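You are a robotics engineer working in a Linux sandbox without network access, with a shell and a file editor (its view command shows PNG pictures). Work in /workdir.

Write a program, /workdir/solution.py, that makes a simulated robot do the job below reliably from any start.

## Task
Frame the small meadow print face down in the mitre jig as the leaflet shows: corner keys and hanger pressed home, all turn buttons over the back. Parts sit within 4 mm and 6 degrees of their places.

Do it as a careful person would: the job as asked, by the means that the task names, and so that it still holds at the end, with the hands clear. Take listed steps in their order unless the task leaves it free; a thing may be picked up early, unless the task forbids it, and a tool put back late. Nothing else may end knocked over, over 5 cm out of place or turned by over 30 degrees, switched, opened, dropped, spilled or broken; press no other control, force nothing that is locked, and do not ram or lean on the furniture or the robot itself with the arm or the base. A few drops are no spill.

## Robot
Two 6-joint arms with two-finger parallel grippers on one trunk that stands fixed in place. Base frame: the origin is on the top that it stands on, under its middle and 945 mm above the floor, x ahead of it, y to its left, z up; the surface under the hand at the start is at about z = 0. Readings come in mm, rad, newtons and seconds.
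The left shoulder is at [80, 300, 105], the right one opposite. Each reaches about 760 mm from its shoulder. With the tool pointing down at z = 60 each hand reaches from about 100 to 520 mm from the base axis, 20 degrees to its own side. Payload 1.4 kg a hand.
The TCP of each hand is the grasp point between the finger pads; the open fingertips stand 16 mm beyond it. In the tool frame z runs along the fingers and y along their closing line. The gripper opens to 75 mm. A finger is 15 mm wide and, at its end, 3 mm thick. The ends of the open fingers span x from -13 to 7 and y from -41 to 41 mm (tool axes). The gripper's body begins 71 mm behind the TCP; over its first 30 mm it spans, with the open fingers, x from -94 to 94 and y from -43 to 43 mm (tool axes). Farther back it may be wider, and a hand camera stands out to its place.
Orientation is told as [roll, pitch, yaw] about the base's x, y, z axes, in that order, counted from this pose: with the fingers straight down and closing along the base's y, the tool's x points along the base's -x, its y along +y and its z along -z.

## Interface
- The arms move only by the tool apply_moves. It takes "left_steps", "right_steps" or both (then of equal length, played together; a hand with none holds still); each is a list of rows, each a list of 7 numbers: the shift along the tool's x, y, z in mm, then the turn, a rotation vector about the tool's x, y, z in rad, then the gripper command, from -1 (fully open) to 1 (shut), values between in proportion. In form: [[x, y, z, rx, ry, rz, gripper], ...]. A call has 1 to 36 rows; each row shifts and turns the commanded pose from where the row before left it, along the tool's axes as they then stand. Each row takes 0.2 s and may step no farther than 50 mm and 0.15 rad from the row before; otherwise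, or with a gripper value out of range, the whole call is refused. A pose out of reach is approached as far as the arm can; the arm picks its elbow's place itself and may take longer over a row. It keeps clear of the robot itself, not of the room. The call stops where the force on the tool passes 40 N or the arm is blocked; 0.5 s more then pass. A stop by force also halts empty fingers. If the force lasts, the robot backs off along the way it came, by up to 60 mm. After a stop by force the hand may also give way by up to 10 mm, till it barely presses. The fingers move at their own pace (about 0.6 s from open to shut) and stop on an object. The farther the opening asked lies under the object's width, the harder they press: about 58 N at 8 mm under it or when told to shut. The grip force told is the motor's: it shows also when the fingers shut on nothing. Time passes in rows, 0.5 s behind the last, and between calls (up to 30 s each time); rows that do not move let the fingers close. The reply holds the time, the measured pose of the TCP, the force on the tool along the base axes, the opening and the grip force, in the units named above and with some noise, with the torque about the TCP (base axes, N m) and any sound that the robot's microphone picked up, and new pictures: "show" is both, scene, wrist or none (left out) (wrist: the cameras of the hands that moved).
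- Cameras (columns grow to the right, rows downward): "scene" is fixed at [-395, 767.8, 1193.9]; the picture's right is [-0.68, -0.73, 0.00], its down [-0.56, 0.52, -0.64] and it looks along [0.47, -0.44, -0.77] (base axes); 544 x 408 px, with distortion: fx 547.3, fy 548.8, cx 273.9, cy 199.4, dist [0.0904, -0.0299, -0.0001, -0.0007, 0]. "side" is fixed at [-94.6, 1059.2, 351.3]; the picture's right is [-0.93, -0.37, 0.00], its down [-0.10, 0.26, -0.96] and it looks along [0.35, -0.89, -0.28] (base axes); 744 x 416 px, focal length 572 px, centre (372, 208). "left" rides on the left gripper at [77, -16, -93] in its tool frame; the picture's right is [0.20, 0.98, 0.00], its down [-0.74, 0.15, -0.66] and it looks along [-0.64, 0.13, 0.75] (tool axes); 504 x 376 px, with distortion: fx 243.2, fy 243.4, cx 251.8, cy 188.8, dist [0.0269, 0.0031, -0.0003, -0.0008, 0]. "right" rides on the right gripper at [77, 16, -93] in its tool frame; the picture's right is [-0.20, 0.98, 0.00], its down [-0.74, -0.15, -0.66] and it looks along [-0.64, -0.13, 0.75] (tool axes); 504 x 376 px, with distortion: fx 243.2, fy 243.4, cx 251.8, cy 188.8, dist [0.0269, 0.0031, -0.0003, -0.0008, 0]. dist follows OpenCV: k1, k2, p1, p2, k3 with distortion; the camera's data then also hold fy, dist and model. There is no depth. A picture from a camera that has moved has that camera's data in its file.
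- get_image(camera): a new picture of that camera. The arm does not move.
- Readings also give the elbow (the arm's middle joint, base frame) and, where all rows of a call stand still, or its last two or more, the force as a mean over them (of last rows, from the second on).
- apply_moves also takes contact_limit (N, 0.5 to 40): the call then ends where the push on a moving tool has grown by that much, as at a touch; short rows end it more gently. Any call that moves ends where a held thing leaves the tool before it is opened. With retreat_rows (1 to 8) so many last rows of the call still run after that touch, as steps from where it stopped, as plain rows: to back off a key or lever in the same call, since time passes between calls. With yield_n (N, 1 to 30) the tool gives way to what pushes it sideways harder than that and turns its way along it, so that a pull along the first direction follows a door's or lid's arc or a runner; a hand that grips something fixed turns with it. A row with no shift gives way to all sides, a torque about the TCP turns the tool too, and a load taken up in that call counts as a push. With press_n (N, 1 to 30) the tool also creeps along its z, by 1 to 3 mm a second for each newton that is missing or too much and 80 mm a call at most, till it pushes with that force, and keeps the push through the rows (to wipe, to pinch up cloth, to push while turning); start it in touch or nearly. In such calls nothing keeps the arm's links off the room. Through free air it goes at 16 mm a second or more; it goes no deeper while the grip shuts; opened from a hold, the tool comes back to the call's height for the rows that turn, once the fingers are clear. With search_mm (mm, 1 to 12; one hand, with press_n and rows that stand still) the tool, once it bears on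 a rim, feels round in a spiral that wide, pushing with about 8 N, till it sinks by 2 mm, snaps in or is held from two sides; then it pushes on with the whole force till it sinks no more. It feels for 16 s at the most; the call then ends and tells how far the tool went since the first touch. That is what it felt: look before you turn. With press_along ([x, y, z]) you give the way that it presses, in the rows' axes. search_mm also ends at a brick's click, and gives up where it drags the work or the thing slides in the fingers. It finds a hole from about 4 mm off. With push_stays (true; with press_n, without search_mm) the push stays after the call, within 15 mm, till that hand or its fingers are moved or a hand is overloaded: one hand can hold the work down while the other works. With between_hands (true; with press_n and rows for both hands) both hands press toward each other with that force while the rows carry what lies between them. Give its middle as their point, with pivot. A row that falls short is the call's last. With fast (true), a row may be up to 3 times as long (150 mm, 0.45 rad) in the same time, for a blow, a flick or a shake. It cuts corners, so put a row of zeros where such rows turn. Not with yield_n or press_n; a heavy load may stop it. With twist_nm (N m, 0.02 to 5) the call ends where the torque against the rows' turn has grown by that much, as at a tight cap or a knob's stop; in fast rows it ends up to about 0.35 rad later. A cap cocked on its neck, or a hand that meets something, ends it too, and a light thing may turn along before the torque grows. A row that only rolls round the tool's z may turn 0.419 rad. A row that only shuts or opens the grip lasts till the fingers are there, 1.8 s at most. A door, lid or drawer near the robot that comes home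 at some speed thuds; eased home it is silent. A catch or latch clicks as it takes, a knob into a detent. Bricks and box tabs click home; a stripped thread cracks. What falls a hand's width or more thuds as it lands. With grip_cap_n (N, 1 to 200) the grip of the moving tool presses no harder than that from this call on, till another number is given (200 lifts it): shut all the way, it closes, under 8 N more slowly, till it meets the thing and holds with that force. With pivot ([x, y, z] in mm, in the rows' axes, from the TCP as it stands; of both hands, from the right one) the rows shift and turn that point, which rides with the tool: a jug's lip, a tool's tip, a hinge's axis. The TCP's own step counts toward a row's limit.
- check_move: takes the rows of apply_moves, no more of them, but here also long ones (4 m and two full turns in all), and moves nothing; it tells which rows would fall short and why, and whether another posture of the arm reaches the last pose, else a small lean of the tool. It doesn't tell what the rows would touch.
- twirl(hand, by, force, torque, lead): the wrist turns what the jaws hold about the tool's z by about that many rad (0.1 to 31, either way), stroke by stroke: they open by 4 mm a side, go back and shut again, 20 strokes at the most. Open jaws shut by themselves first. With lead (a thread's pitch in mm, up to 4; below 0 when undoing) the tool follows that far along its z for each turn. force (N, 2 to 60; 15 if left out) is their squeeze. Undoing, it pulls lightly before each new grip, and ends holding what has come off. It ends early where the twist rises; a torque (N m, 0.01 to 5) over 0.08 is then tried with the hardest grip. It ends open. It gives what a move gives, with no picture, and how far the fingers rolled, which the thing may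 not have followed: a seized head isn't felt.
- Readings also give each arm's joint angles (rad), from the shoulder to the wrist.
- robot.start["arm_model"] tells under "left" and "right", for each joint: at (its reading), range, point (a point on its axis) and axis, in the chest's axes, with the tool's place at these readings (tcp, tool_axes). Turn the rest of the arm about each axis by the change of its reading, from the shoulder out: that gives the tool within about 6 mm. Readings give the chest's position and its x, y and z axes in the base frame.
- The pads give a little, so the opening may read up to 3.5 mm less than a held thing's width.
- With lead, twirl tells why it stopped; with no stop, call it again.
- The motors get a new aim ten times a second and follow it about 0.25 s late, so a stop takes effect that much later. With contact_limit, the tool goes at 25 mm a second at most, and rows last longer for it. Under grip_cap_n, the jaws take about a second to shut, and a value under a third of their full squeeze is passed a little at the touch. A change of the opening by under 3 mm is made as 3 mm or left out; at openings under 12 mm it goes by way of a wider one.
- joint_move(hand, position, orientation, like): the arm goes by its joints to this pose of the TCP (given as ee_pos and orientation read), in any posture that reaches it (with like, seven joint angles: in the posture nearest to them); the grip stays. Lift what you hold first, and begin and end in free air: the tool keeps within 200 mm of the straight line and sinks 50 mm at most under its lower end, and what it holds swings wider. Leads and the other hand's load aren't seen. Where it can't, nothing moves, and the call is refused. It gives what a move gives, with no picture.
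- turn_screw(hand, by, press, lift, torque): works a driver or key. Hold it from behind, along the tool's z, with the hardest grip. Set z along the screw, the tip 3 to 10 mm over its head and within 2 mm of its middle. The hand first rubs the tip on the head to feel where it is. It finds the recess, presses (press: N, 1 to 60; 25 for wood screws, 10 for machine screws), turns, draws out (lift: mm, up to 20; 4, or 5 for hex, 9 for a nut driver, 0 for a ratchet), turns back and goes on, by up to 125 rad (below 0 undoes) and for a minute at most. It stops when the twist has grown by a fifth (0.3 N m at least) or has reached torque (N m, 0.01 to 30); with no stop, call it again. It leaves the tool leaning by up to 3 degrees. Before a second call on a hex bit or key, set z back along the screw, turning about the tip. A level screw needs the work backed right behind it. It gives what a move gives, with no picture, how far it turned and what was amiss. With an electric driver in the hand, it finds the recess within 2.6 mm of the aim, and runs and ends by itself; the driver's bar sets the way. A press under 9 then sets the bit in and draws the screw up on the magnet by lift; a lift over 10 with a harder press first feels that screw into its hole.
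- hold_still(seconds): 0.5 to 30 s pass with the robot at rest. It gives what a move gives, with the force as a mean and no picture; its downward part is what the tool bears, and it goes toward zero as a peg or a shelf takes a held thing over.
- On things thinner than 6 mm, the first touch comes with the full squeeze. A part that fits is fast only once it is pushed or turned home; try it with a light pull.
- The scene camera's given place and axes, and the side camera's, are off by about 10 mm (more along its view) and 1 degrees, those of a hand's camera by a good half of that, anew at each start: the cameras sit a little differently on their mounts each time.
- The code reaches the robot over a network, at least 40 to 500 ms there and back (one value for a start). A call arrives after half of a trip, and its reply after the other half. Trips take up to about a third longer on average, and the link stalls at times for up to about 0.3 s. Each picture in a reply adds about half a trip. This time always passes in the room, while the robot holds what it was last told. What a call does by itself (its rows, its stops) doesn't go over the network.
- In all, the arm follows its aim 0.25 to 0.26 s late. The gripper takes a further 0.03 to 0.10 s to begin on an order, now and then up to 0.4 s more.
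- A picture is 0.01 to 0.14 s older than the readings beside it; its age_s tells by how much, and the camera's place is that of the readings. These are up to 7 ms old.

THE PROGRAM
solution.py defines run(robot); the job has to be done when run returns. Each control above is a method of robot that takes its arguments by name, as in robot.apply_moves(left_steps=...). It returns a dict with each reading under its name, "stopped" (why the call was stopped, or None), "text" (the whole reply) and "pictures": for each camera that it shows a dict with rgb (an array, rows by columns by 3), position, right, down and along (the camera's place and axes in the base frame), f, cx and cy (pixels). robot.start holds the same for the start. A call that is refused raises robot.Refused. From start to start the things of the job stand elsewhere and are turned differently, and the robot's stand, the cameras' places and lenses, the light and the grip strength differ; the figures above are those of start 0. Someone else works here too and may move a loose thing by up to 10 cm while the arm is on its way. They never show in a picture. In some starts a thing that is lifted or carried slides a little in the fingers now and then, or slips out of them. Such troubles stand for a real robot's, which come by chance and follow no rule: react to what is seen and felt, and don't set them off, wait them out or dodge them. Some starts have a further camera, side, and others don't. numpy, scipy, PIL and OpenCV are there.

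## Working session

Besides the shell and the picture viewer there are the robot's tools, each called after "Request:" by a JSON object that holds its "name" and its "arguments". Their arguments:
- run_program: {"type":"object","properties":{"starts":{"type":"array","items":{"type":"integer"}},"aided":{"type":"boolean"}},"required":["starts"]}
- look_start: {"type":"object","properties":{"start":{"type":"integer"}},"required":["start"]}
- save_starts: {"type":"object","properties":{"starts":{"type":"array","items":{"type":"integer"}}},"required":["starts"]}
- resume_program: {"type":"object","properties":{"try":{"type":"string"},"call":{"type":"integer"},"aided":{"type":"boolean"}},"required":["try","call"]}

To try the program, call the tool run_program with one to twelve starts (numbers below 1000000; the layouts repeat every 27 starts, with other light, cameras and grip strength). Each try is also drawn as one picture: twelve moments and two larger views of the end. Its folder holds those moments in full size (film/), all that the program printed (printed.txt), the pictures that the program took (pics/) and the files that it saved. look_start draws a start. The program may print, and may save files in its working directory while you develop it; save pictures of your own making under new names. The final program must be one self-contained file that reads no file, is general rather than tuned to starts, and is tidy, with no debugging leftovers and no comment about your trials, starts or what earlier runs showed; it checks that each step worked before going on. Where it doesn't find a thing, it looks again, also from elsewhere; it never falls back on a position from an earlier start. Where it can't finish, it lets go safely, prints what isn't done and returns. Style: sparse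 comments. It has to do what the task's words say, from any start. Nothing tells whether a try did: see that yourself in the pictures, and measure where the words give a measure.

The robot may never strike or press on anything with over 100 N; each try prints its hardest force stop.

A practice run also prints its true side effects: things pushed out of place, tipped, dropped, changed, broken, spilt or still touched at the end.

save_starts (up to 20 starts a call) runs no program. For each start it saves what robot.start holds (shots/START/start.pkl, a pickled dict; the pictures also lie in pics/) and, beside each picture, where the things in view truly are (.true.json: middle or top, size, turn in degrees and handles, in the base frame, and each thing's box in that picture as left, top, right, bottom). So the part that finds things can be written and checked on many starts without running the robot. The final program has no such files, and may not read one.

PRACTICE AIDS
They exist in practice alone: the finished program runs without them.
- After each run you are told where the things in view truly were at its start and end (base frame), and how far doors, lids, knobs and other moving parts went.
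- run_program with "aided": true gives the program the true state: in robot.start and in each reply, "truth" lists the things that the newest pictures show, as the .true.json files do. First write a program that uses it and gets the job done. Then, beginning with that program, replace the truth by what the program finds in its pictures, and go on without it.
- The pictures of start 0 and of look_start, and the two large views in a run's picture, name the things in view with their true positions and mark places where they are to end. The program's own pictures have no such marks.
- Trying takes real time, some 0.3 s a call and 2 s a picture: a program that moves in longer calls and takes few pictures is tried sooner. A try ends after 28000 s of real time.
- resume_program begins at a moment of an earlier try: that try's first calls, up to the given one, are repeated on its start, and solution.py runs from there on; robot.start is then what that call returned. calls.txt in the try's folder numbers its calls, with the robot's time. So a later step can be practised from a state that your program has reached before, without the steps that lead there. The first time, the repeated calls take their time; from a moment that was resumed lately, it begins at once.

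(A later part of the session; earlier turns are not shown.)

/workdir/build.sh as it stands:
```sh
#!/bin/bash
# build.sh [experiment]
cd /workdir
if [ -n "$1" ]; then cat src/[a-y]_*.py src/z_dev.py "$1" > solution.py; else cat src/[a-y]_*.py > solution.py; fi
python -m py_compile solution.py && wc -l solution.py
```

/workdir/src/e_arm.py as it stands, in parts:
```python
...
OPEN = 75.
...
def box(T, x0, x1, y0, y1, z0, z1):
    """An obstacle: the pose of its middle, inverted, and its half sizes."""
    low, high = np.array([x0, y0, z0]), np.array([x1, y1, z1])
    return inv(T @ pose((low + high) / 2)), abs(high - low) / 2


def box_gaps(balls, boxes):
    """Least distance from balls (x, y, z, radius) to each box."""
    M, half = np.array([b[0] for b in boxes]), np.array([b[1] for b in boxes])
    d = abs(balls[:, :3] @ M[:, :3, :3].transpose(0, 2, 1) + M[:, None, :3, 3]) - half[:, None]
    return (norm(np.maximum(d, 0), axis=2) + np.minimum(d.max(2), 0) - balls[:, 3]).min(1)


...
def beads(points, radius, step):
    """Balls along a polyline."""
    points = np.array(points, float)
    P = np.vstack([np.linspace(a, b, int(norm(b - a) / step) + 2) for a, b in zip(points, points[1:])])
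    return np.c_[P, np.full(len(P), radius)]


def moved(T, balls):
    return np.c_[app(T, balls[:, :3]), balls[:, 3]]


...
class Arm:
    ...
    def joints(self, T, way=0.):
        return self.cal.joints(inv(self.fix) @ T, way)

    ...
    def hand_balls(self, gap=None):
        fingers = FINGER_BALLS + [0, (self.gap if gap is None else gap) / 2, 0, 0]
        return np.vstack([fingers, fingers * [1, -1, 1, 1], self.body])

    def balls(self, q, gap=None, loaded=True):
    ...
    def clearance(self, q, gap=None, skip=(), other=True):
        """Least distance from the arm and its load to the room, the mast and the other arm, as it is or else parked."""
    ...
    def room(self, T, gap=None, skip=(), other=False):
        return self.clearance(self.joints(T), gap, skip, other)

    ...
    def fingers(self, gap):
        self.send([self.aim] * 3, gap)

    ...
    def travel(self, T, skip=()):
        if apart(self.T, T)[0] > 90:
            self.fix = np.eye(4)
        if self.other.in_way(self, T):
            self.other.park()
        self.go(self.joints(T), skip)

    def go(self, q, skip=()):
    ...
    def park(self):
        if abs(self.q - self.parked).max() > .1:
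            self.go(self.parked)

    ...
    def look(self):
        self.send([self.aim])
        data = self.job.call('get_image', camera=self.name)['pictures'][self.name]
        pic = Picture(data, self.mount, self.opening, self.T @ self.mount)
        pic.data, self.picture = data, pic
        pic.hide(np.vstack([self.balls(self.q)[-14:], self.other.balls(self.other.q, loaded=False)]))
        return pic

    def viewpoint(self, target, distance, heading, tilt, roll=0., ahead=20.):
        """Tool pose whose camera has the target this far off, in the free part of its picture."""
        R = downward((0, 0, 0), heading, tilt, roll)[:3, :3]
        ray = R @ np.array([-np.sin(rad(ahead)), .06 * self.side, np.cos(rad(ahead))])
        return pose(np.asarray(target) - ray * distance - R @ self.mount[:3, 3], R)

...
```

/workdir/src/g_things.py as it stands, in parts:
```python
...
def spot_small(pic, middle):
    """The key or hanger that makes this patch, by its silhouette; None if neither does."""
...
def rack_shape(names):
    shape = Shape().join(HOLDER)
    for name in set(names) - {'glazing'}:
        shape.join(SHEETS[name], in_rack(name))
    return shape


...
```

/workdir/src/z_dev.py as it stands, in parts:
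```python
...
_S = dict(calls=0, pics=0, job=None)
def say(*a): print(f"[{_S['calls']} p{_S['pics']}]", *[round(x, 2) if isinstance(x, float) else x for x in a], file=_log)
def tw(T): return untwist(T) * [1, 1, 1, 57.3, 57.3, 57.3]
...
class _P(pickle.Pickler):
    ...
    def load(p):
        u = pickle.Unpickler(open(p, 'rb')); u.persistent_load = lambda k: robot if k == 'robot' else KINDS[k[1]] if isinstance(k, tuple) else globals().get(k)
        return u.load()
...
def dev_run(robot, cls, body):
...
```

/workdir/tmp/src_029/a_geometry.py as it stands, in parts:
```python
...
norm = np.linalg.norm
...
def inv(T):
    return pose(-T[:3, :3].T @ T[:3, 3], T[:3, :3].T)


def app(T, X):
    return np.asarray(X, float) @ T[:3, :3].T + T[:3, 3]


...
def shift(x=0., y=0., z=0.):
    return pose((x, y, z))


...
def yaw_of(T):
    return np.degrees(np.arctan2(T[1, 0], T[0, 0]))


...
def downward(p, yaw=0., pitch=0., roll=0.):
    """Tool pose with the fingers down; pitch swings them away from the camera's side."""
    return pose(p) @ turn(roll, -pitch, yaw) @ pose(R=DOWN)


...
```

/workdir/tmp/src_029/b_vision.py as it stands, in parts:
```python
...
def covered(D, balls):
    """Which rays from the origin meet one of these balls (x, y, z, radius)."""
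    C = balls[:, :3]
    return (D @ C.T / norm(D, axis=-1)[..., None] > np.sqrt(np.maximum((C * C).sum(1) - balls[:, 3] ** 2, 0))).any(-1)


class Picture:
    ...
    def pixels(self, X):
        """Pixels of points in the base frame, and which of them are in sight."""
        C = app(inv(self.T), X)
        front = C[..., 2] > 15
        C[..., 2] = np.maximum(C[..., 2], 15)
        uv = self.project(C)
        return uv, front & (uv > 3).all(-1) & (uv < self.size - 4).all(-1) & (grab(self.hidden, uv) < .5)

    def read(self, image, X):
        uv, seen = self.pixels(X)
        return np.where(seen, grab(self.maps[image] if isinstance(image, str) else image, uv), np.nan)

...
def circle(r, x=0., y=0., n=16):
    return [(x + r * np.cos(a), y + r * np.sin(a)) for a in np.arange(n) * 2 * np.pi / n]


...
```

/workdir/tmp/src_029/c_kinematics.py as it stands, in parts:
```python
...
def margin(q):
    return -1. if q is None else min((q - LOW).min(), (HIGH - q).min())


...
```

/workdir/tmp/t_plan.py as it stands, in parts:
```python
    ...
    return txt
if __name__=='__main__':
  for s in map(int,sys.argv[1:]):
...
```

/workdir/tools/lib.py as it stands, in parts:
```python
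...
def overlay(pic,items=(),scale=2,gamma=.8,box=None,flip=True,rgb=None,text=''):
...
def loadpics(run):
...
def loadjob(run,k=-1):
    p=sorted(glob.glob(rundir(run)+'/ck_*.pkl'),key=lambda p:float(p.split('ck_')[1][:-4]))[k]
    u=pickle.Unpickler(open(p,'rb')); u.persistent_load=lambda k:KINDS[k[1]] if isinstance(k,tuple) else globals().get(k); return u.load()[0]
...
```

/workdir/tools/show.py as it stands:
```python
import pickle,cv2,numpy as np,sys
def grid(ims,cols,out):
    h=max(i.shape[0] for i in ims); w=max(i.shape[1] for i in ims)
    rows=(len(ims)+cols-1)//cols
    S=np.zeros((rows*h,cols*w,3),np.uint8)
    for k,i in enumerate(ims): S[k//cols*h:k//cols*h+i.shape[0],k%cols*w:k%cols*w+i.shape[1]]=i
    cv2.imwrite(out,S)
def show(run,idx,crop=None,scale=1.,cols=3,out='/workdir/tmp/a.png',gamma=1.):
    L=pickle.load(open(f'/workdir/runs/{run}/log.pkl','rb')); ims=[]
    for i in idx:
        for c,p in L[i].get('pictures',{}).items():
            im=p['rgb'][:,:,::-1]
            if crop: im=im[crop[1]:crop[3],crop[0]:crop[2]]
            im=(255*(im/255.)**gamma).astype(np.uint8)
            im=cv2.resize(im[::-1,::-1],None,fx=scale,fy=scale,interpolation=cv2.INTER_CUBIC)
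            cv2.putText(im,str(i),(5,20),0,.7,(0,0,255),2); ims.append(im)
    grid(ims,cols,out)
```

```bash
cd /workdir && sed -n 156,200p runs/034_start27/log.txt | cut -c1-200; sed -n 109,147p runs/034_start42/log.txt | cut -c1-200
cat > tmp/v7.py <<'E'
exec(open('/workdir/tools/lib.py').read())
j=loadjob('034_start27'); R,L=j.right,j.left
print(L.T[:3,3],R.T[:3,3],L.q,R.q, j.rack[:3,3], yaw_of(j.rack))
t=j.racked['glazing']
for i in [4, 5, 10, 11, 12, 17, 18, 19, 24, 25, 26, 27]:
    T=shift(z=50)@t.T@t.kind.grasps[i][1]; q=R.joints(T); B=R.balls(q,OPEN)
    g=box_gaps(B[:-1],list(j.obstacles.values())); k=g.argmin(); n=list(j.obstacles)[k]
    print(i,R.clearance(q,OPEN,other=False).round(1),R.clearance(q,OPEN).round(1),getattr(getattr(n,'kind',None),'name',n),g[k].round(1), R.clearance(q,26,other=False).round(1))
E
python tmp/v7.py
```

```text
[410 p67] plan key [ 328.98 -236.2     0.  ] 11.71 right 8 [225.85  14.56  28.  ] 135.2 True
[413 p68] refit 1.0 40 [-0.56 -0.83  1.12 -0.06  0.02 -1.32]
[416 p69] refit 1.0 39 [-0.52 -0.4   0.89 -0.03  0.04 -0.78]
[424 p69] TROUBLE the key was missed
[427 p70] plan key [ 327.79 -236.98    0.  ] 17.45 right 8 [225.85  14.56  28.  ] 135.2 True
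[430 p71] refit 1.0 45 [ 0.63 -2.81  0.92 -0.08 -0.06  0.44]
[433 p72] refit 1.0 39 [-0.74  0.2   0.86 -0.02  0.05 -0.43]
[436 p72] grip 18.7 [ 1.04 -0.22  0.78 -0.12  0.39 -0.12]
[440 p73] anchor 0.86 201 [ 0.05  0.55  0.71 -0.1  -0.15 -0.01]
[440 p73] hold 0.9 18 [-2.55 -0.01  0.38  0.    0.01  0.  ]
[440 p73] slot 0.91 49 [0.16 0.32 0.   0.   0.   0.16]
[441 p73] offset [ 0.35  0.12  1.07  0.33 -0.33  0.08] [-0.1 -1.5  1.7]
[443 p74] anchor 1.0 236 [-0.05  0.43  0.09 -0.04 -0.09  0.11]
[443 p74] hold 0.89 17 [ 0.32 -0.02  0.16  0.    0.01  0.  ]
[443 p74] slot 0.96 54 [-0.07  0.27  0.01  0.    0.    0.07]
[445 p74] dip 1 [-0.22 -0.3   0.  ] 4.64
[446 p74] dipped [0.68 0.14 0.  ] -1.46 [ 1.73 20.06 -1.74 -2.07 -5.32 -2.28] [-1.7 -2.3  1.9]
[447 p74] offset [-0.03 -3.64 -1.13 -0.48 -0.18 -0.16] [ 0.  -0.4  2. ]
[447 p74] offset [-0.03 -3.64 -1.13 -0.48 -0.18 -0.16] [ 0.  -0.4  2. ]
[451 p74] tips [ 0.3  -0.05  2.62  0.05  0.32 -0.03] [-2.5 -2.4  0.3]
[453 p74] push 12.0 [1.  1.5 3.3] [225.62  13.8   36.01] False
[454 p74] push 24.0 [-1.9 -1.8 11.6] [226.43  15.02  35.72] False
[455 p74] push 36.0 [-4.  -6.8 17.9] [226.79  15.27  35.6 ] False
[456 p74] push 46.08 [-6.9 -8.6 25.2] [226.93  14.75  31.95] False
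[457 p74] push 50.08 [ -7.1 -11.2  27.6] [226.8   14.86  31.74] False
[458 p74] push 53.08 [ -9.5 -11.8  31.5] [226.91  14.86  31.52] False
[464 p75] anchor 0.84 213 [ 0.02  0.07  0.15  0.06 -0.06 -0.05]
[468 p76] anchor 0.87 300 [-0.18 -1.67 -1.51 -0.03  0.04 -0.12]
[468 p76] refit 1.0 39 [ 0.19 -1.47  1.04  0.9   0.1  -0.88]
[468 p76] key [ 0.19 -1.47  1.04  0.9   0.1  -0.88]
[469 p76] CHECKPOINT set_keys t 770.7
[469 p76] draw glazing 10 [4, 5, 10, 11, 12, 17, 18, 19, 24, 25, 26, 27]
[469 p76] leaving
[469 p76] Traceback (most recent call last):
  File "solution.py", line 2151, in body
    getattr(job, name)(); job.done.append(name); checkpoint(job, name)
    ~~~~~~~~~~~~~~~~~~^^
  File "solution.py", line 1960, in lay_sheets
    self.lay_sheet(name, level)
    ~~~~~~~~~~~~~~^^^^^^^^^^^^^
  File "solution.py", line 1943, in lay_sheet
    self.draw(name)
    ~~~~~~~~~^^^^^^
  File "solution.py", line 1758, in draw
    arm.travel(shift(z=50) @ thing.T @ G)
[333 p51] plan key [ 332.1 -413.2    0. ] 10.78 right 8 [225.97  15.65  28.  ] -135.1 True
[336 p52] anchor 0.0 0 [0. 0. 0. 0. 0. 0.]
[336 p52] refit 1.0 41 [ 0.27 -0.03 -0.54 -0.12  0.05 -0.06]
[339 p53] anchor 0.0 0 [0. 0. 0. 0. 0. 0.]
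[339 p53] refit 1.0 41 [-0.25 -0.89 -0.69 -0.04  0.08  0.73]
[347 p53] TROUBLE the key was missed
[350 p54] plan key [ 227.86 -223.77    0.  ] 14.42 right 3 [225.97  15.65  28.  ] 44.9 True
[353 p55] anchor 0.97 211 [ 0.99 -0.5  -0.53 -0.03 -0.09 -0.  ]
[353 p55] refit 0.9 37 [ 1.24 -0.85 -0.01  0.07  0.08 -0.01]
[356 p56] anchor 0.98 119 [0.69 0.48 0.22 0.03 0.02 0.01]
[356 p56] refit 1.0 41 [-0.04 -0.   -0.14  0.02  0.07  0.52]
[359 p56] grip 18.7 [ 0.77  1.12  0.34 -0.33  0.03  0.38]
[363 p57] anchor 1.0 27 [ 0.47 -0.07 -0.15 -0.01 -0.01 -0.02]
[363 p57] hold 1.0 22 [-1.02 -0.01 -0.07  0.   -0.    0.  ]
[363 p57] slot 1.0 58 [-0.1  -0.74 -0.04  0.    0.    0.07]
[364 p57] offset [ 0.19  0.75  0.81  0.07 -0.02 -0.12] [-0.3  0.5  1.1]
[366 p58] anchor 0.69 58 [-0.3   0.45  0.33  0.02  0.01  0.01]
[366 p58] hold 1.0 22 [-0.28  0.01 -0.1   0.01 -0.   -0.  ]
[366 p58] slot 1.0 57 [ 0.37 -1.12 -0.09  0.    0.   -0.17]
[376 p58] dip 9 [-0.19 -0.2   0.  ] 3.61
[377 p58] dipped [0.34 0.09 0.  ] 0.2 [-0.22 10.58 -0.33 -1.36 -0.43  0.14] [-1.6 -1.9  0.7]
[378 p58] offset [ 0.51  0.23  4.89  0.23 -0.51 -0.46] [2.9 1.  7.4]
[380 p58] offset [ 1.39  0.98 -2.82  0.4  -0.69  0.51] [-0.1  0.8 -0.4]
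[384 p58] tips [-1.17  1.25 -1.05  0.04  0.06 -0.24] [3.5 3.1 2.5]
[390 p58] push 12.0 [2.6 0.4 6.5] [228.17  16.15  36.39] False
[391 p58] push 24.0 [ 3.9 -0.3 12.9] [227.37  17.28  35.38] False
[392 p58] push 36.0 [ 3.4 -2.5 17.5] [226.54  18.3   34.93] False
[393 p58] push 46.42 [ 2.2 -5.7 21.8] [226.25  18.53  34.2 ] False
[394 p58] push 53.25 [ 2.4 -7.3 25.5] [226.38  18.66  33.87] False
[395 p58] push 57.0 [ 3.  -8.5 26.7] [226.14  18.38  31.77] False
[396 p58] push 60.0 [ 3.3 -8.9 27.1] [226.14  18.19  30.78] False
[397 p58] push 63.0 [ 3.6 -9.8 28. ] [226.09  17.97  30.43] False
[398 p58] push 66.0 [  3.2 -10.5  30.7] [225.25  17.17  29.12] False
[404 p59] anchor 0.97 31 [ 0.15 -0.01 -0.02  0.   -0.   -0.  ]
[407 p60] anchor 0.97 307 [ 0.83  0.12 -0.03 -0.02 -0.02  0.06]
[407 p60] refit 1.0 44 [-0.03  2.45  0.63 -1.16 -0.35  0.17]
[407 p60] key [-0.03  2.45  0.63 -1.16 -0.35  0.17]
[407 p60] TROUBLE not home
[407 p60] plan key [ 331.46 -412.55    0.  ] 18.88 right 60 [ 300.29 -139.58   17.1 ] 179.9 False
[167.17 439.41 221.22] [218.68  26.41  73.31] [ 0.83 -0.53  1.85  1.36  0.01 -0.03] [ 1.08  0.4   1.53  1.24  0.16 -0.98] [ 464.25 -221.39    0.  ] -4.271738750160504
4 37.9 37.9 foam 37.9 40.2
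5 38.3 38.3 foam 38.3 40.6
10 37.3 37.3 foam 37.3 39.7
11 37.7 37.7 foam 37.7 40.0
12 38.1 38.1 foam 38.1 40.4
17 36.9 36.9 foam 36.9 39.2
18 37.3 37.3 foam 37.3 39.6
19 37.7 37.7 foam 37.7 40.0
24 36.7 36.7 foam 36.7 39.1
25 37.1 37.1 foam 37.1 39.4
26 37.6 37.6 foam 37.6 39.9
27 37.8 37.8 glazing 37.8 37.8
```

```bash
cd /workdir && cat >> tmp/v7.py <<'E'
print(tw(R.fix))
for i in [4,10,11,17,24]:
    T=shift(z=50)@t.T@t.kind.grasps[i][1]; f=R.fix; a=R.joints(T); R.fix=np.eye(4); b=R.joints(T); R.fix=f
    print(i,margin(a),margin(b),a,b)
E
python tmp/v7.py | tail -6; grep -n -A14 "Traceback" runs/034_start27/log.txt | sed -n 10,16p; sed -n 200,210p runs/034_start27/log.txt
```

```text
[0.26 0.23 1.66 0.12 0.25 0.08]
4 0.378323629760281 0.36774604200000804 [ 0.25  0.61  0.89  1.12 -0.19  0.3 ] [ 0.25  0.63  0.87  1.13 -0.18  0.3 ]
10 0.024863263751011 -0.016836781539198153 [ 0.24  0.79  0.52  1.44 -0.15  0.32] [ 0.24  0.81  0.48  1.46 -0.14  0.32]
11 0.4206420340993724 0.4130625843990232 [ 0.26  0.54  1.    1.08 -0.19  0.31] [ 0.26  0.55  0.99  1.09 -0.19  0.31]
17 0.199820637551122 0.19085369267980457 [ 0.26  0.59  0.87  1.3  -0.16  0.34] [ 0.26  0.6   0.85  1.31 -0.15  0.33]
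24 0.23855035307645078 0.23098994927582983 [ 0.27  0.52  0.98  1.26 -0.16  0.34] [ 0.27  0.53  0.96  1.27 -0.16  0.34]
198-    ~~~~~~~~~^^^^^^
199-  File "solution.py", line 1758, in draw
200-    arm.travel(shift(z=50) @ thing.T @ G)
201-    ~~~~~~~~~~^^^^^^^^^^^^^^^^^^^^^^^^^^^
202-  File "solution.py", line 887, in travel
203-    self.go(self.joints(T), skip)
--
    arm.travel(shift(z=50) @ thing.T @ G)
    ~~~~~~~~~~^^^^^^^^^^^^^^^^^^^^^^^^^^^
  File "solution.py", line 887, in travel
    self.go(self.joints(T), skip)
    ~~~~~~~^^^^^^^^^^^^^^^^^^^^^^
  File "solution.py", line 893, in go
    for leg in self.route(q, skip):
               ~~~~~~~~~~^^^^^^^^^
  File "solution.py", line 838, in route
    raise Failed(f'the {self.name} arm has no room at its goal')
<run_path>.Failed: the right arm has no room at its goal
```

```bash
cd /workdir && ls runs/034_start27 runs/034_start27/film | head -60; cat runs/034_start27/printed.txt | head; sed -n 440,462p runs/034_start27/calls.txt | cut -c1-200
```

```text
runs/034_start27:
calls.txt
ck_132.0.pkl
ck_438.9.pkl
ck_770.7.pkl
film
film.png
log.txt
pics
pics.pkl
printed.txt
solution.py

runs/034_start27/film:
00_0s.png
01_26s.png
02_71s.png
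03_98s.png
04_132s.png
05_184s.png
06_256s.png
07_317s.png
08_400s.png
09_501s.png
10_663s.png
11_777s.png
<run_path>.Failed: the right arm has no room at its goal
440 733.9 s get_image
441 735.8 s apply_moves
442 736.5 s apply_moves
443 736.6 s get_image
444 737.9 s apply_moves
445 738.9 s apply_moves
446 740.5 s apply_moves
447 741.7 s apply_moves
448 743.0 s apply_moves
449 744.2 s apply_moves
450 745.6 s apply_moves
451 746.6 s apply_moves
452 747.6 s apply_moves
453 748.7 s apply_moves
454 749.9 s apply_moves
455 751.1 s apply_moves
456 752.3 s apply_moves
457 753.4 s apply_moves
458 754.6 s apply_moves
459 755.8 s apply_moves
460 757.0 s apply_moves
461 758.1 s apply_moves
462 759.5 s apply_moves
```

```bash
cd /workdir && for s in 1 6 8 29 37 41 43 27 42; do echo == $s; awk '/plan key/{print ""; printf "%s | ", $1} /dipped/{printf "dip(%s %s z%s) ", $4,$5,$7} / offset /{if(k) printf ""} /tips/{printf "TIPS "} / push /{printf "%s:%s ", $4, $(NF-1)} /snap/{printf "SNAP "} / key \[/{printf "KEY %s %s %s %s", $4,$5,$6,$7} /CHECKPOINT set_keys/{exit}' runs/034_start$s/log.txt | grep -E "TIPS|SNAP" | cut -c1-250; done
```

```text
== 1
[251 | KEY key [ 284.6 -311.35dip([-0.27 0.06 z]) TIPS 12.0:36.26] 24.0:34.94] SNAP 36.0:33.39] 
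[284 | KEY key [ 262.31 -473.79dip([ 0.08 z0.) TIPS 12.0:35.33] SNAP 24.0:33.92] 
[323 | KEY key [ 177.29 -503.64dip([0.14 0.46 z]) TIPS 12.0:] 24.0:34.39] SNAP 36.0:32.69] 
[355 | KEY key [ 217.16 -245.91dip([ 0.61 z-0.) TIPS 12.0:34.29] SNAP 24.0:] 
== 6
[251 | KEY key [ 394.96 -583.01dip([-0.6 -0.6 z]) TIPS 12.0:35.85] 24.0:35.28] 36.0:34.82] SNAP 48.0:33.03] 
[298 | KEY key [ 447.4 -549.01dip([0.38 0.3 z]) TIPS 12.0:35.04] 24.0:34.21] SNAP 36.0:32.66] 
[376 | KEY key [ 307.85 -274.81dip([-0.11 -0. z]) TIPS 12.0:] SNAP 24.0:35.37] 
[431 | KEY key [299.06 -29.74 17.1dip([0.44 0.48 z]) TIPS 12.0:34.33] SNAP 24.0:32.96] 
== 8
[254 | KEY key [ 216.5 -311.11dip([-0.11 -0.09 z]) TIPS 12.0:35.05] 24.0:34.43] 36.0:33.62] SNAP 48.0:32.36] 
[288 | KEY key [ 165.76 -195.29dip([ 0.51 z0.) TIPS 12.0:37.54] 24.0:36.66] 36.0:35.97] 48.0:] 60.0:] 72.0:33.62] SNAP 83.25:32.23] 
[358 | KEY key [ 300.67 -139.14dip([-0.4 -0.4 z]) TIPS 12.0:34.44] 24.0:32.86] SNAP 36.0:] 
[413 | KEY key [ 305.4 -142.61dip([-1.05 -0.71 z]) dip([ 0.08 z-0.) TIPS 12.0:33.65] SNAP 24.0:32.15] 
== 29
[270 | KEY key [ 248.92 -454.dip([-0.32 -0.65 z]) TIPS 12.0:34.99] 24.0:34.41] SNAP 36.0:33.18] 
[301 | KEY key [ 111.46 -182.71dip([-0.13 -0.16 z]) TIPS 12.0:36.31] 24.0:34.68] 36.0:34.05] SNAP 48.0:32.73] 
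[338 | KEY key [ 335.63 -472.dip([-0.2 0.88 z]) TIPS 12.0:36.56] 24.0:35.85] 36.0:34.95] 47.42:34.54] 54.67:34.01] 58.42:33.76] 62.17:32.09] 65.17:30.18] 68.17:29.35] 71.17:28.97] KEY [-0.68 -1.09 0.8 -0.27
[423 | KEY key [ 299.36 -139.41dip([ 0.46 z0.) TIPS 12.0:34.23] SNAP 24.0:32.75] 
== 37
[261 | KEY key [240.33 -87.1 0.dip([-0.13 -0.07 z]) TIPS 12.0:34.89] SNAP 24.0:33.28] 
[298 | KEY key [133.05 67.06 0.dip([ 0.1 z0.) TIPS 12.0:35.27] 24.0:] SNAP 36.0:32.88] 
[360 | KEY key [300.89 59.89 17.1dip([1.07 0.03 z]) TIPS 12.0:34.14] SNAP 24.0:32.58] 
[397 | KEY key [ 381.57 -386.13dip([0.31 0.22 z]) TIPS 12.0:34.98] 24.0:34.06] SNAP 36.0:32.89] 
== 41
[252 | KEY key [187.64 -70.85 0.dip([-0.58 0.04 z]) TIPS 12.0:] 24.0:34.57] SNAP 36.0:32.69] 
[289 | KEY key [ 177.53 -209.52dip([-0.33 -0.53 z]) TIPS 12.0:34.53] 24.0:] SNAP 36.0:31.96] 
[356 | KEY key [270.1 70.54 17.1dip([ 0.66 z0.) TIPS 12.0:34.33] SNAP 24.0:32.89] 
[390 | KEY key [ 491.3 -351.64dip([-0.11 0.22 z]) dip([-0.43 -0.57 z]) TIPS 12.0:35.89] 24.0:35.02] SNAP 36.0:] 
== 43
[264 | KEY key [104.37 -71.75 0.dip([0.83 0.02 z]) dip([-0.54 0.33 z]) dip([ 0.04 z0.) TIPS 12.0:35.19] SNAP 24.0:33.29] 
[347 | KEY key [ 165.03 -182.35dip([0.56 0.28 z]) TIPS 12.0:35.01] 24.0:34.31] 36.0:33.81] 48.0:] SNAP 59.58:31.55] 
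[401 | KEY key [358.8 -90. 0.dip([ 0.65 z0.) TIPS SNAP 12.0:33.25] 
[442 | KEY key [ 225.61 -158.55dip([-0.19 0.3 z]) TIPS 12.0:34.79] SNAP 24.0:33.28] 
== 27
[248 | KEY key [250.21 -56.41 0.dip([-0.26 0.36 z]) TIPS 12.0:35.07] 24.0:34.67] SNAP 36.0:33.15] 
[314 | KEY key [300.57 58.09 17.1dip([-0.2 0.42 z]) TIPS 12.0:36.48] 24.0:35.91] 36.0:35.12] SNAP 48.0:33.94] 
[371 | KEY key [300.26 169.32 17.1dip([ 0.77 z0.) TIPS 12.0:34.43] SNAP 24.0:32.96] 
[427 | KEY key [ 327.79 -236.98dip([0.68 0.14 z]) TIPS 12.0:36.01] 24.0:35.72] 36.0:] 46.08:31.95] 50.08:31.74] 53.08:31.52] KEY [ 0.19 -1.47 1.04
== 42
[231 | KEY key [ 294.91 -341.06dip([-0.35 -0.52 z]) TIPS 12.0:36.07] 24.0:35.52] SNAP 36.0:33.75] 
[283 | KEY key [ 306.09 -490.06dip([ 0.26 z0.) TIPS 12.0:35.61] SNAP 24.0:33.96] 
[350 | KEY key [ 227.86 -223.77dip([0.34 0.09 z]) TIPS 12.0:36.39] 24.0:35.38] 36.0:34.93] 46.42:] 53.25:33.87] 57.0:31.77] 60.0:30.78] 63.0:30.43] 66.0:29.12] KEY [-0.03 2.45 0.63 -1.16
[434 | KEY key [ 300.48 -140.78dip([ 0.25 z0.) TIPS 12.0:34.25] SNAP 24.0:32.75] 
```

```bash
cd /workdir && cp -r src tmp/src_034 && grep -h "plan key" runs/034_start29/log.txt | cut -c1-120; cat > tmp/v8.py <<'E'
exec(open('/workdir/tools/lib.py').read())
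NEWF=np.vstack([beads([(4, 1.5, -58), (4, 1.5, 14.5), (-5, 1.5, 14.5), (-33, 3, -16), (-91, 3, -73)], 1.5, 11),
                beads([(4, 3, 3), (4, 7, -14), (4, 23, -52), (4, 23, -70), (-91, 23, -73), (-33,7,-16)], 1.5, 14)])
for run,p in (('034_start27',(328.98,-236.2)),('034_start42',(332.1,-413.2))):
    j=loadjob(run,1); R=j.right; P=loadpics(run)
    k=69 if '27' in run else 53
    pic=P[k]; th=spot_small(pic,np.array([*p,7.])); print(th.T[:3,3],yaw_of(th.T), 'rack',j.rack[:3,3],yaw_of(j.rack))
    T=pic.T@inv(pic.mount); T=shift(z=-16)@T
    print('tool',T[:3,3],T[:3,2])
    for name,B in (('old',R.hand_balls(35)),('new',np.vstack([NEWF+[0,17.5,0,0],(NEWF+[0,17.5,0,0])*[1,-1,1,1]]))):
        W=moved(T,B)
        for n,t in j.racked.items():
            g=np.array([box_gaps(W[i:i+1],[t.box()])[0] for i in range(len(W))]); print(name,n,g.min().round(1),B[g.argmin()])
    B=R.balls(R.joints(T),35)[-14:]
    print([min(box_gaps(B[i:i+1],[t.box() for t in j.racked.values()])).round(0) for i in range(14)])
E
python tmp/v8.py
```

```text
[270 p50] plan key [ 248.92 -454.     -0.  ] 4.99 right 6 [375.05  15.48  28.  ] 134.82 True
[301 p54] plan key [ 111.46 -182.71    0.  ] 8.69 right 9 [ 374.43 -184.72   28.  ] 44.82 True
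[338 p58] plan key [ 335.63 -472.      0.  ] 10.57 right 8 [225.85  15.94  28.  ] -135.18 True
[403 p64] plan key [ 390.88 -237.55    0.  ] 18.59 right 60 [ 299.97 -139.39   17.1 ] 179.82 False
[423 p68] plan key [ 299.36 -139.41   17.1 ] 5.58 right 0 [ 225.23 -184.26   28.  ] -45.18 True
[ 332.03 -235.88    0.  ] 120.56804853330182 rack [ 464.25 -221.39    0.  ] -4.271738750160504
tool [ 320.94 -240.02   27.7 ] [ 0.5   0.26 -0.82]
old glazing 42.5 [-72.  22. -82.  24.]
old mount 6.6 [-72. -22. -82.  24.]
old print 68.9 [-72.  22. -82.  24.]
old foam 25.5 [-72. -22. -82.  24.]
old back 17.0 [-72. -22. -82.  24.]
new glazing 45.1 [-91.   20.5 -73.    1.5]
new mount 10.3 [-81.33 -37.83 -63.5    1.5 ]
new print 65.7 [-91.   40.5 -73.    1.5]
new foam 29.5 [-91.  -20.5 -73.    1.5]
new back 19.4 [-77.43 -40.5  -72.57   1.5 ]
[np.float64(82.0), np.float64(70.0), np.float64(147.0), np.float64(146.0), np.float64(199.0), np.float64(248.0), np.float64(294.0), np.float64(339.0), np.float64(384.0), np.float64(389.0), np.float64(347.0), np.float64(313.0), np.float64(288.0), np.float64(274.0)]
[ 332.26 -413.13    0.  ] 58.142019977000196 rack [ 481.92 -446.63    0.  ] 12.414234014760282
tool [ 324.71 -408.8    27.43] [ 0.48 -0.3  -0.83]
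old glazing 26.3 [-72.  22. -82.  24.]
old mount 77.9 [-72. -22. -82.  24.]
old print 7.7 [-72.  22. -82.  24.]
old foam 52.5 [-72. -22. -82.  24.]
old back 108.0 [-72. -22. -82.  24.]
new glazing 28.6 [-91.   20.5 -73.    1.5]
new mount 79.2 [-91.  -40.5 -73.    1.5]
new print 5.7 [-91.   40.5 -73.    1.5]
new foam 54.6 [-91.  -20.5 -73.    1.5]
new back 106.1 [-91.  -40.5 -73.    1.5]
[np.float64(83.0), np.float64(72.0), np.float64(149.0), np.float64(148.0), np.float64(201.0), np.float64(250.0), np.float64(296.0), np.float64(341.0), np.float64(386.0), np.float64(391.0), np.float64(349.0), np.float64(315.0), np.float64(291.0), np.float64(276.0)]
```

```bash
cd /workdir && grep -h racked runs/034_*/log.txt | cut -d' ' -f4- | head -40; cat > tmp/v9.py <<'E'
exec(open('/workdir/tools/lib.py').read())
ims=[]
for run,ks in (('034_start27',(68,69,70)),('034_start42',(52,53,54))):
    j=loadjob(run,1); P=loadpics(run)
    for k in ks: ims.append(overlay(P[k],[(rack_shape(j.racked),j.rack)],scale=1.3,gamma=.6,text=k))
grid(ims,3,'tmp/a.png')
E
rm tmp/a.png; python tmp/v9.py
```

```text
0.81 82 [ 0.19 -0.21 -0.2  -0.11  0.11  0.03]
0.97 114 [ 0.22 -0.22 -0.84 -0.09  0.21  0.04]
0.82 120 [-0.01 -0.03  3.41  0.18  3.24 -0.  ]
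0.96 113 [ 0.1  -0.14 -0.2  -0.21  0.36  0.02]
1.0 85 [ 0.23 -0.17 -0.39 -0.09  0.23  0.05]
0.81 110 [-0.02  0.02 -1.44 -0.1   0.29  0.  ]
0.86 68 [-0.31  0.31 -0.74 -0.28  0.17 -0.04]
0.86 103 [-0.17  0.25  2.32 -0.39  0.21 -0.02]
0.99 111 [-0.45  0.44 -0.78 -0.61  0.08 -0.06]
0.99 73 [-0.22  0.17 -0.74 -0.3   0.27 -0.03]
0.84 117 [ 0.07 -0.1   1.64  0.21  0.6   0.01]
0.88 218 [ 0.02 -0.04 -0.28 -0.26  2.11 -0.  ]
0.94 110 [ 0.29 -0.31  1.5   0.14  0.23  0.04]
0.9 128 [ 0.36 -0.45  1.77 -0.04  0.77  0.06]
0.96 135 [ 0.19 -0.25  1.66  0.01  0.59  0.03]
0.82 97 [ 0.18 -0.23 -0.02  0.22  0.35  0.02]
0.93 147 [ 0.25 -0.31  0.16  0.01  4.15  0.03]
0.77 96 [ 0.    0.03  4.78 -0.62  1.96  0.  ]
0.65 80 [-0.02  0.08  3.97 -0.6   0.95 -0.  ]
0.56 68 [-0.01  0.03  2.36 -0.58  1.99  0.  ]
0.83 105 [ 0.03 -0.04  0.67  0.02  0.26  0.01]
0.58 140 [ 0.07 -0.03  4.62  0.24 -0.74 -0.01]
0.75 97 [-0.17  0.21  1.96  0.09  0.62 -0.02]
0.85 110 [ 0.08 -0.12  1.44 -0.11  0.52  0.01]
1.0 128 [-0.07  0.07  1.28  0.09  0.53 -0.01]
0.95 112 [ 0.05 -0.07  0.13  0.15 -0.02  0.01]
0.74 146 [-0.13  0.15  0.85 -0.13  0.63 -0.02]
0.81 100 [ 0.05 -0.06  0.92  0.25  0.42  0.  ]
0.98 120 [-0.28  0.33  0.21 -0.17  0.24 -0.03]
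0.97 117 [-0.2   0.26  0.8   0.08  0.22 -0.02]
0.89 119 [ 0.   -0.01  0.71  0.23  0.34 -0.  ]
0.78 170 [-0.02 -0.    0.85 -0.1   0.72 -0.  ]
0.88 119 [-0.07  0.09  1.79  0.04  0.63 -0.01]
0.98 126 [-0.07  0.06  0.99 -0.09  0.47 -0.  ]
0.99 127 [-0.11  0.13  0.79  0.08  0.25 -0.01]
```

View /workdir/tmp/a.png

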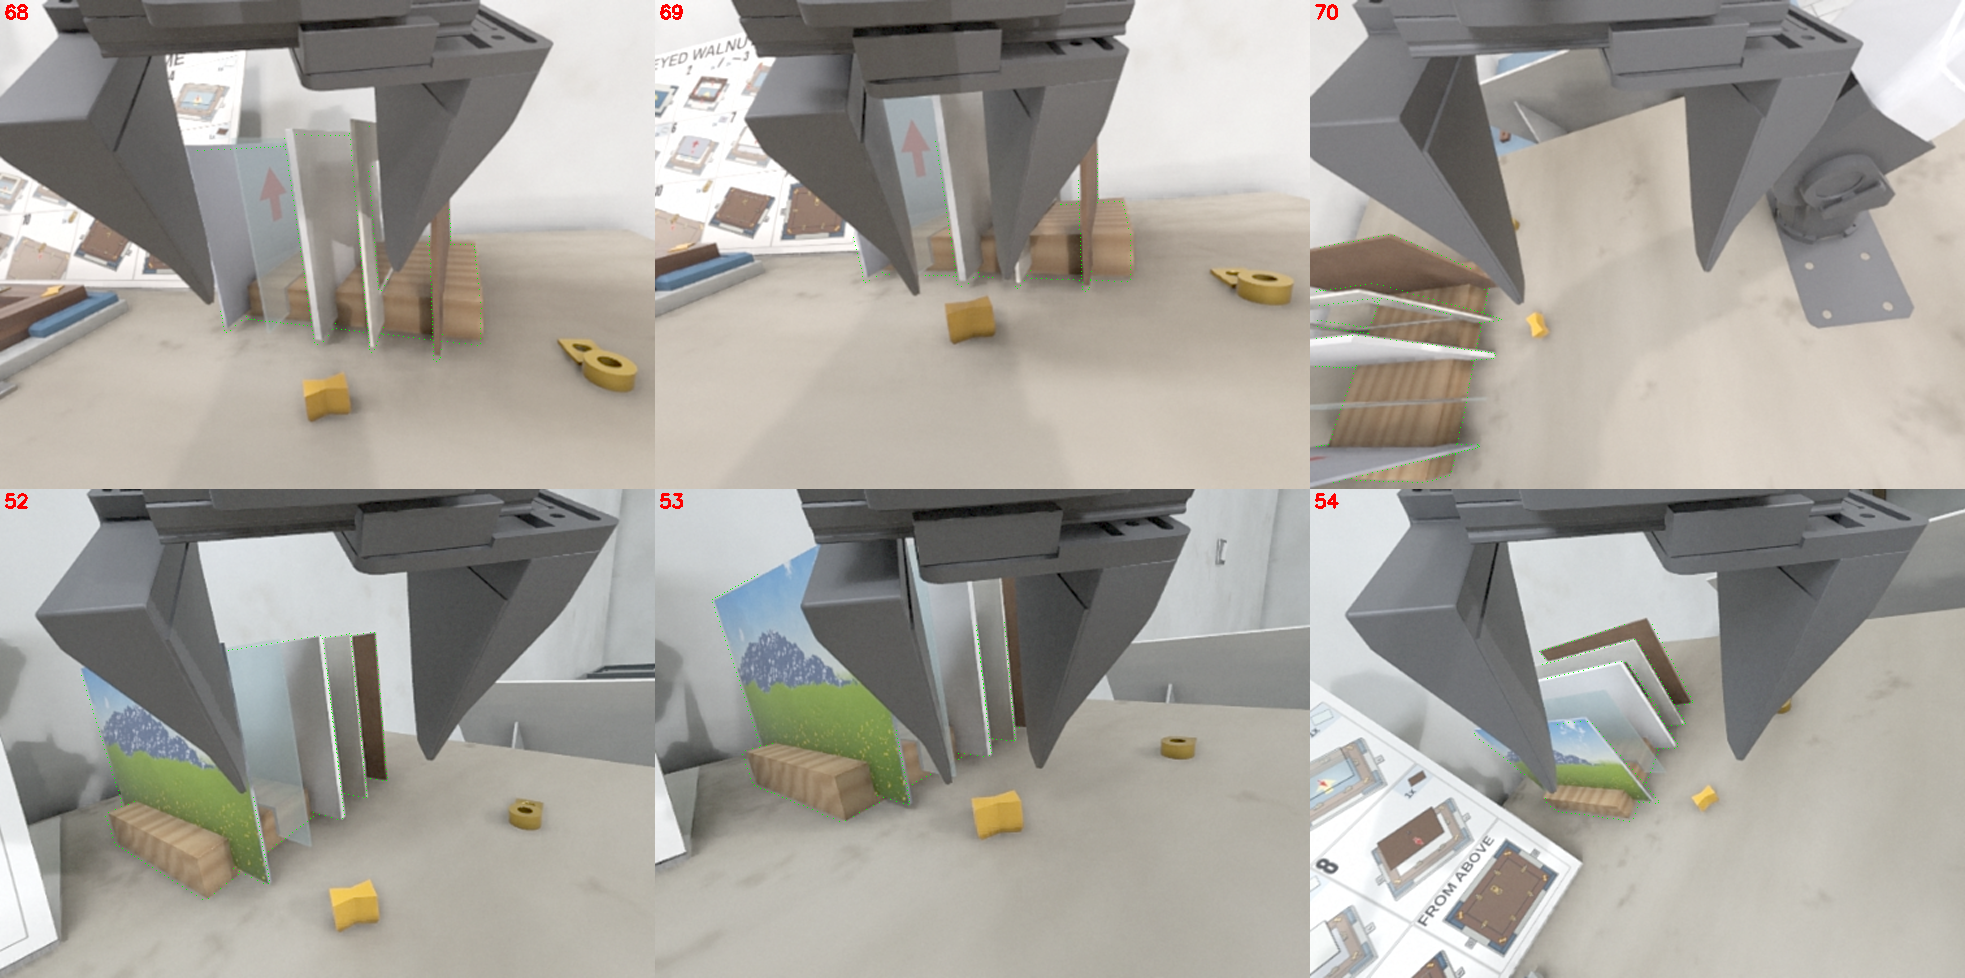

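```bash
cd /workdir && cat runs/035_start42/log.txt | cut -c1-150 | head -20; cat > dev/x36.py <<'E'
def body(job):
    L, R = job.left, job.right
    out = []
    for gap, heading, pitch, roll in ((35, 0, 20, 0), (35, 15, 35, 0), (35, -20, 0, 0), (75, 0, 20, 0), (35, 30, 20, 0), (35, -40, 20, 0)):
        try:
            T = downward((330, 110, 130), heading, pitch, roll)
            L.gap = gap
            R.park(); L.travel(T); L.fingers(gap)
            target = app(L.T, (-45, 0, -65))
            best = None
            for dist, h, tilt, ahead in itertools.product((220, 250, 280, 320), (90, 80, 70, 60, 50), (75, 65, 55, 45, 35), (10, 20, 30)):
                V = R.viewpoint(target, dist, h, tilt, 0, ahead)
                if margin(R.joints(V)) > .05 and R.room(V, other=True) > 28:
                    ray = target - (V @ R.mount)[:3, 3]
                    s = abs(ray @ L.T[:3, 1]) / norm(ray) - dist / 3000
                    if best is None or s > best[0]: best = s, V
            if best is None:
                say('no view'); continue
            say('view', best[0])
            R.gap = OPEN
            R.go(R.joints(best[1])); R.look()
            out.append((_S['pics'], L.T, L.opening, L.q, L.balls(L.q, loaded=False)))
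        except Failed as e: say('TROUBLE', e)
    pickle.dump(out, open('hand.pkl', 'wb'))
def run(robot): dev_run(robot, Framer, body)
E
./build.sh dev/x36.py; grep -n hold_still runs/034_start42/calls.txt
```

```text
[67 p19] leaflet 0.86 [133.77 -12.28 -12.     0.     0.    -1.31]
[69 p19] no view
[71 p19] no view
[73 p19] no view
[75 p19] no view
[83 p20] no view
[83 p20] TROUBLE the left arm has no room at its goal
[83 p20] END real 100.03 cpu 22.29
2168 solution.py
68:68 128.6 s hold_still
225:225 404.0 s hold_still
```

Request:
{"name": "resume_program", "arguments": {"try": "034_start42", "call": 68, "aided": true}}

```text
start 42: the program ran to its end; ended at 221 s after 35 calls; force stops 0; side effects: none; picture: runs/036_start42/film.png
truly, at the start (base frame, mm): long walnut moulding middle [268.0, 167.0, 11.0], turned 35.0 degrees; short walnut moulding middle [344.0, 288.0, 11.0], turned -3.0 degrees; long walnut moulding middle [420.0, 350.0, 11.0], turned -2.0 degrees; short walnut moulding middle [390.0, 440.0, 11.0], turned -4.0 degrees; acrylic glazing middle [474.0, -411.0, 70.0], turned 13.0 degrees; window mount middle [489.0, -482.0, 70.0], turned 13.0 degrees; small meadow print middle [466.0, -376.0, 70.0], turned 13.0 degrees; foam filler sheet middle [482.0, -448.0, 70.0], turned 13.0 degrees; hardboard back middle [498.0, -520.0, 70.0], turned 13.0 degrees; dovetail key middle [332.0, -413.0, 8.0], turned 103.0 degrees; dovetail key middle [229.0, -225.0, 8.0], turned 47.0 degrees; dovetail key middle [296.0, -342.0, 8.0], turned 31.0 degrees; dovetail key middle [306.0, -490.0, 8.0], turned 137.0 degrees; press-on hanger middle [306.0, -552.0, 5.0], turned -168.0 degrees; third turn button middle [355.0, 289.0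, 26.0], turned to 0.0 degrees (shut 0.0, open 110.0); fourth turn button middle [391.0, 353.0, 26.0], turned to 0.0 degrees (shut 0.0, open 110.0)
truly, at the end (base frame, mm): long walnut moulding middle [268.0, 167.0, 11.0], turned 35.0 degrees; short walnut moulding middle [344.0, 288.0, 11.0], turned -3.0 degrees; long walnut moulding middle [420.0, 350.0, 11.0], turned -2.0 degrees; short walnut moulding middle [390.0, 440.0, 11.0], turned -4.0 degrees; acrylic glazing middle [474.0, -411.0, 70.0], turned 13.0 degrees; window mount middle [489.0, -482.0, 70.0], turned 13.0 degrees; small meadow print middle [466.0, -376.0, 70.0], turned 13.0 degrees; foam filler sheet middle [482.0, -448.0, 70.0], turned 13.0 degrees; hardboard back middle [498.0, -520.0, 70.0], turned 13.0 degrees; dovetail key middle [332.0, -413.0, 8.0], turned 103.0 degrees; dovetail key middle [229.0, -225.0, 8.0], turned 47.0 degrees; dovetail key middle [296.0, -342.0, 8.0], turned 31.0 degrees; dovetail key middle [306.0, -490.0, 8.0], turned 137.0 degrees; press-on hanger middle [306.0, -552.0, 5.0], turned -168.0 degrees; second turn button middle [307.0, 197.0, 26.0], turned to 0.0 degrees (shut 0.0, open 110.0); first turn button middle [243.0, 152.0, 26.0], turned to 0.0 degrees (shut 0.0, open 110.0)
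truly, parts that move: third turn button turns from 0 (shut) to 110 (open) degrees: 0 at the start, 0 to 0 on the way, 0 at the end; fourth turn button turns from 0 (shut) to 110 (open) degrees: 0 at the start, 0 to 0 on the way, 0 at the end; sixth turn button turns from 0 (shut) to 110 (open) degrees: 0 at the start, 0 to 0 on the way, 0 at the end; first turn button turns from 0 (shut) to 110 (open) degrees: 0 at the start, 0 to 0 on the way, 0 at the end; second turn button turns from 0 (shut) to 110 (open) degrees: 0 at the start, 0 to 0 on the way, 0 at the end
```

```bash
cd /workdir && cat runs/036_start42/log.txt | cut -c1-150; cat > tmp/v6.py <<'E'
exec(open('/workdir/tools/lib.py').read())
P=loadpics('036_start42'); H=pickle.load(open('runs/036_start42/hand.pkl','rb'))
j=loadjob('034_start42',0)
def show(k,scale=2):
    n,T,op,q,B=H[k]; p=P[n]; B=j.left.balls(q,op,loaded=False)
    im=overlay(p,scale=scale,gamma=.55,flip=False)
    D=p.ray(np.stack(np.meshgrid((np.arange(im.shape[1])+.5)/scale-.5,(np.arange(im.shape[0])+.5)/scale-.5),-1))
    m=covered(D,moved(inv(p.T),B[B[:,3]>3])).astype(np.uint8)
    cv2.drawContours(im,cv2.findContours(m,cv2.RETR_LIST,cv2.CHAIN_APPROX_NONE)[0],-1,(0,255,0),1)
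    for u in p.pixels(B[B[:,3]<=3][:,:3])[0]: cv2.circle(im,tuple(((u+.5)*scale).astype(int)),2,(0,0,255),-1)
    im=np.ascontiguousarray(im[::-1,::-1][60:,140:-140]); cv2.putText(im,str(k),(4,18),0,.6,(0,0,255),2); return im
if __name__=='__main__': grid([show(k) for k in range(len(H))],3,'/workdir/tmp/a.png')
E
rm tmp/a.png; python tmp/v6.py
```

```text
[68 p0] restored /workdir/runs/034_start42/ck_128.6.pkl
[70 p0] view 0.92
[76 p1] view 0.87
[82 p2] view 0.92
[88 p3] view 0.92
[94 p4] view 0.75
[100 p5] view 0.92
[103 p6] END real 46.38 cpu 4.54
```

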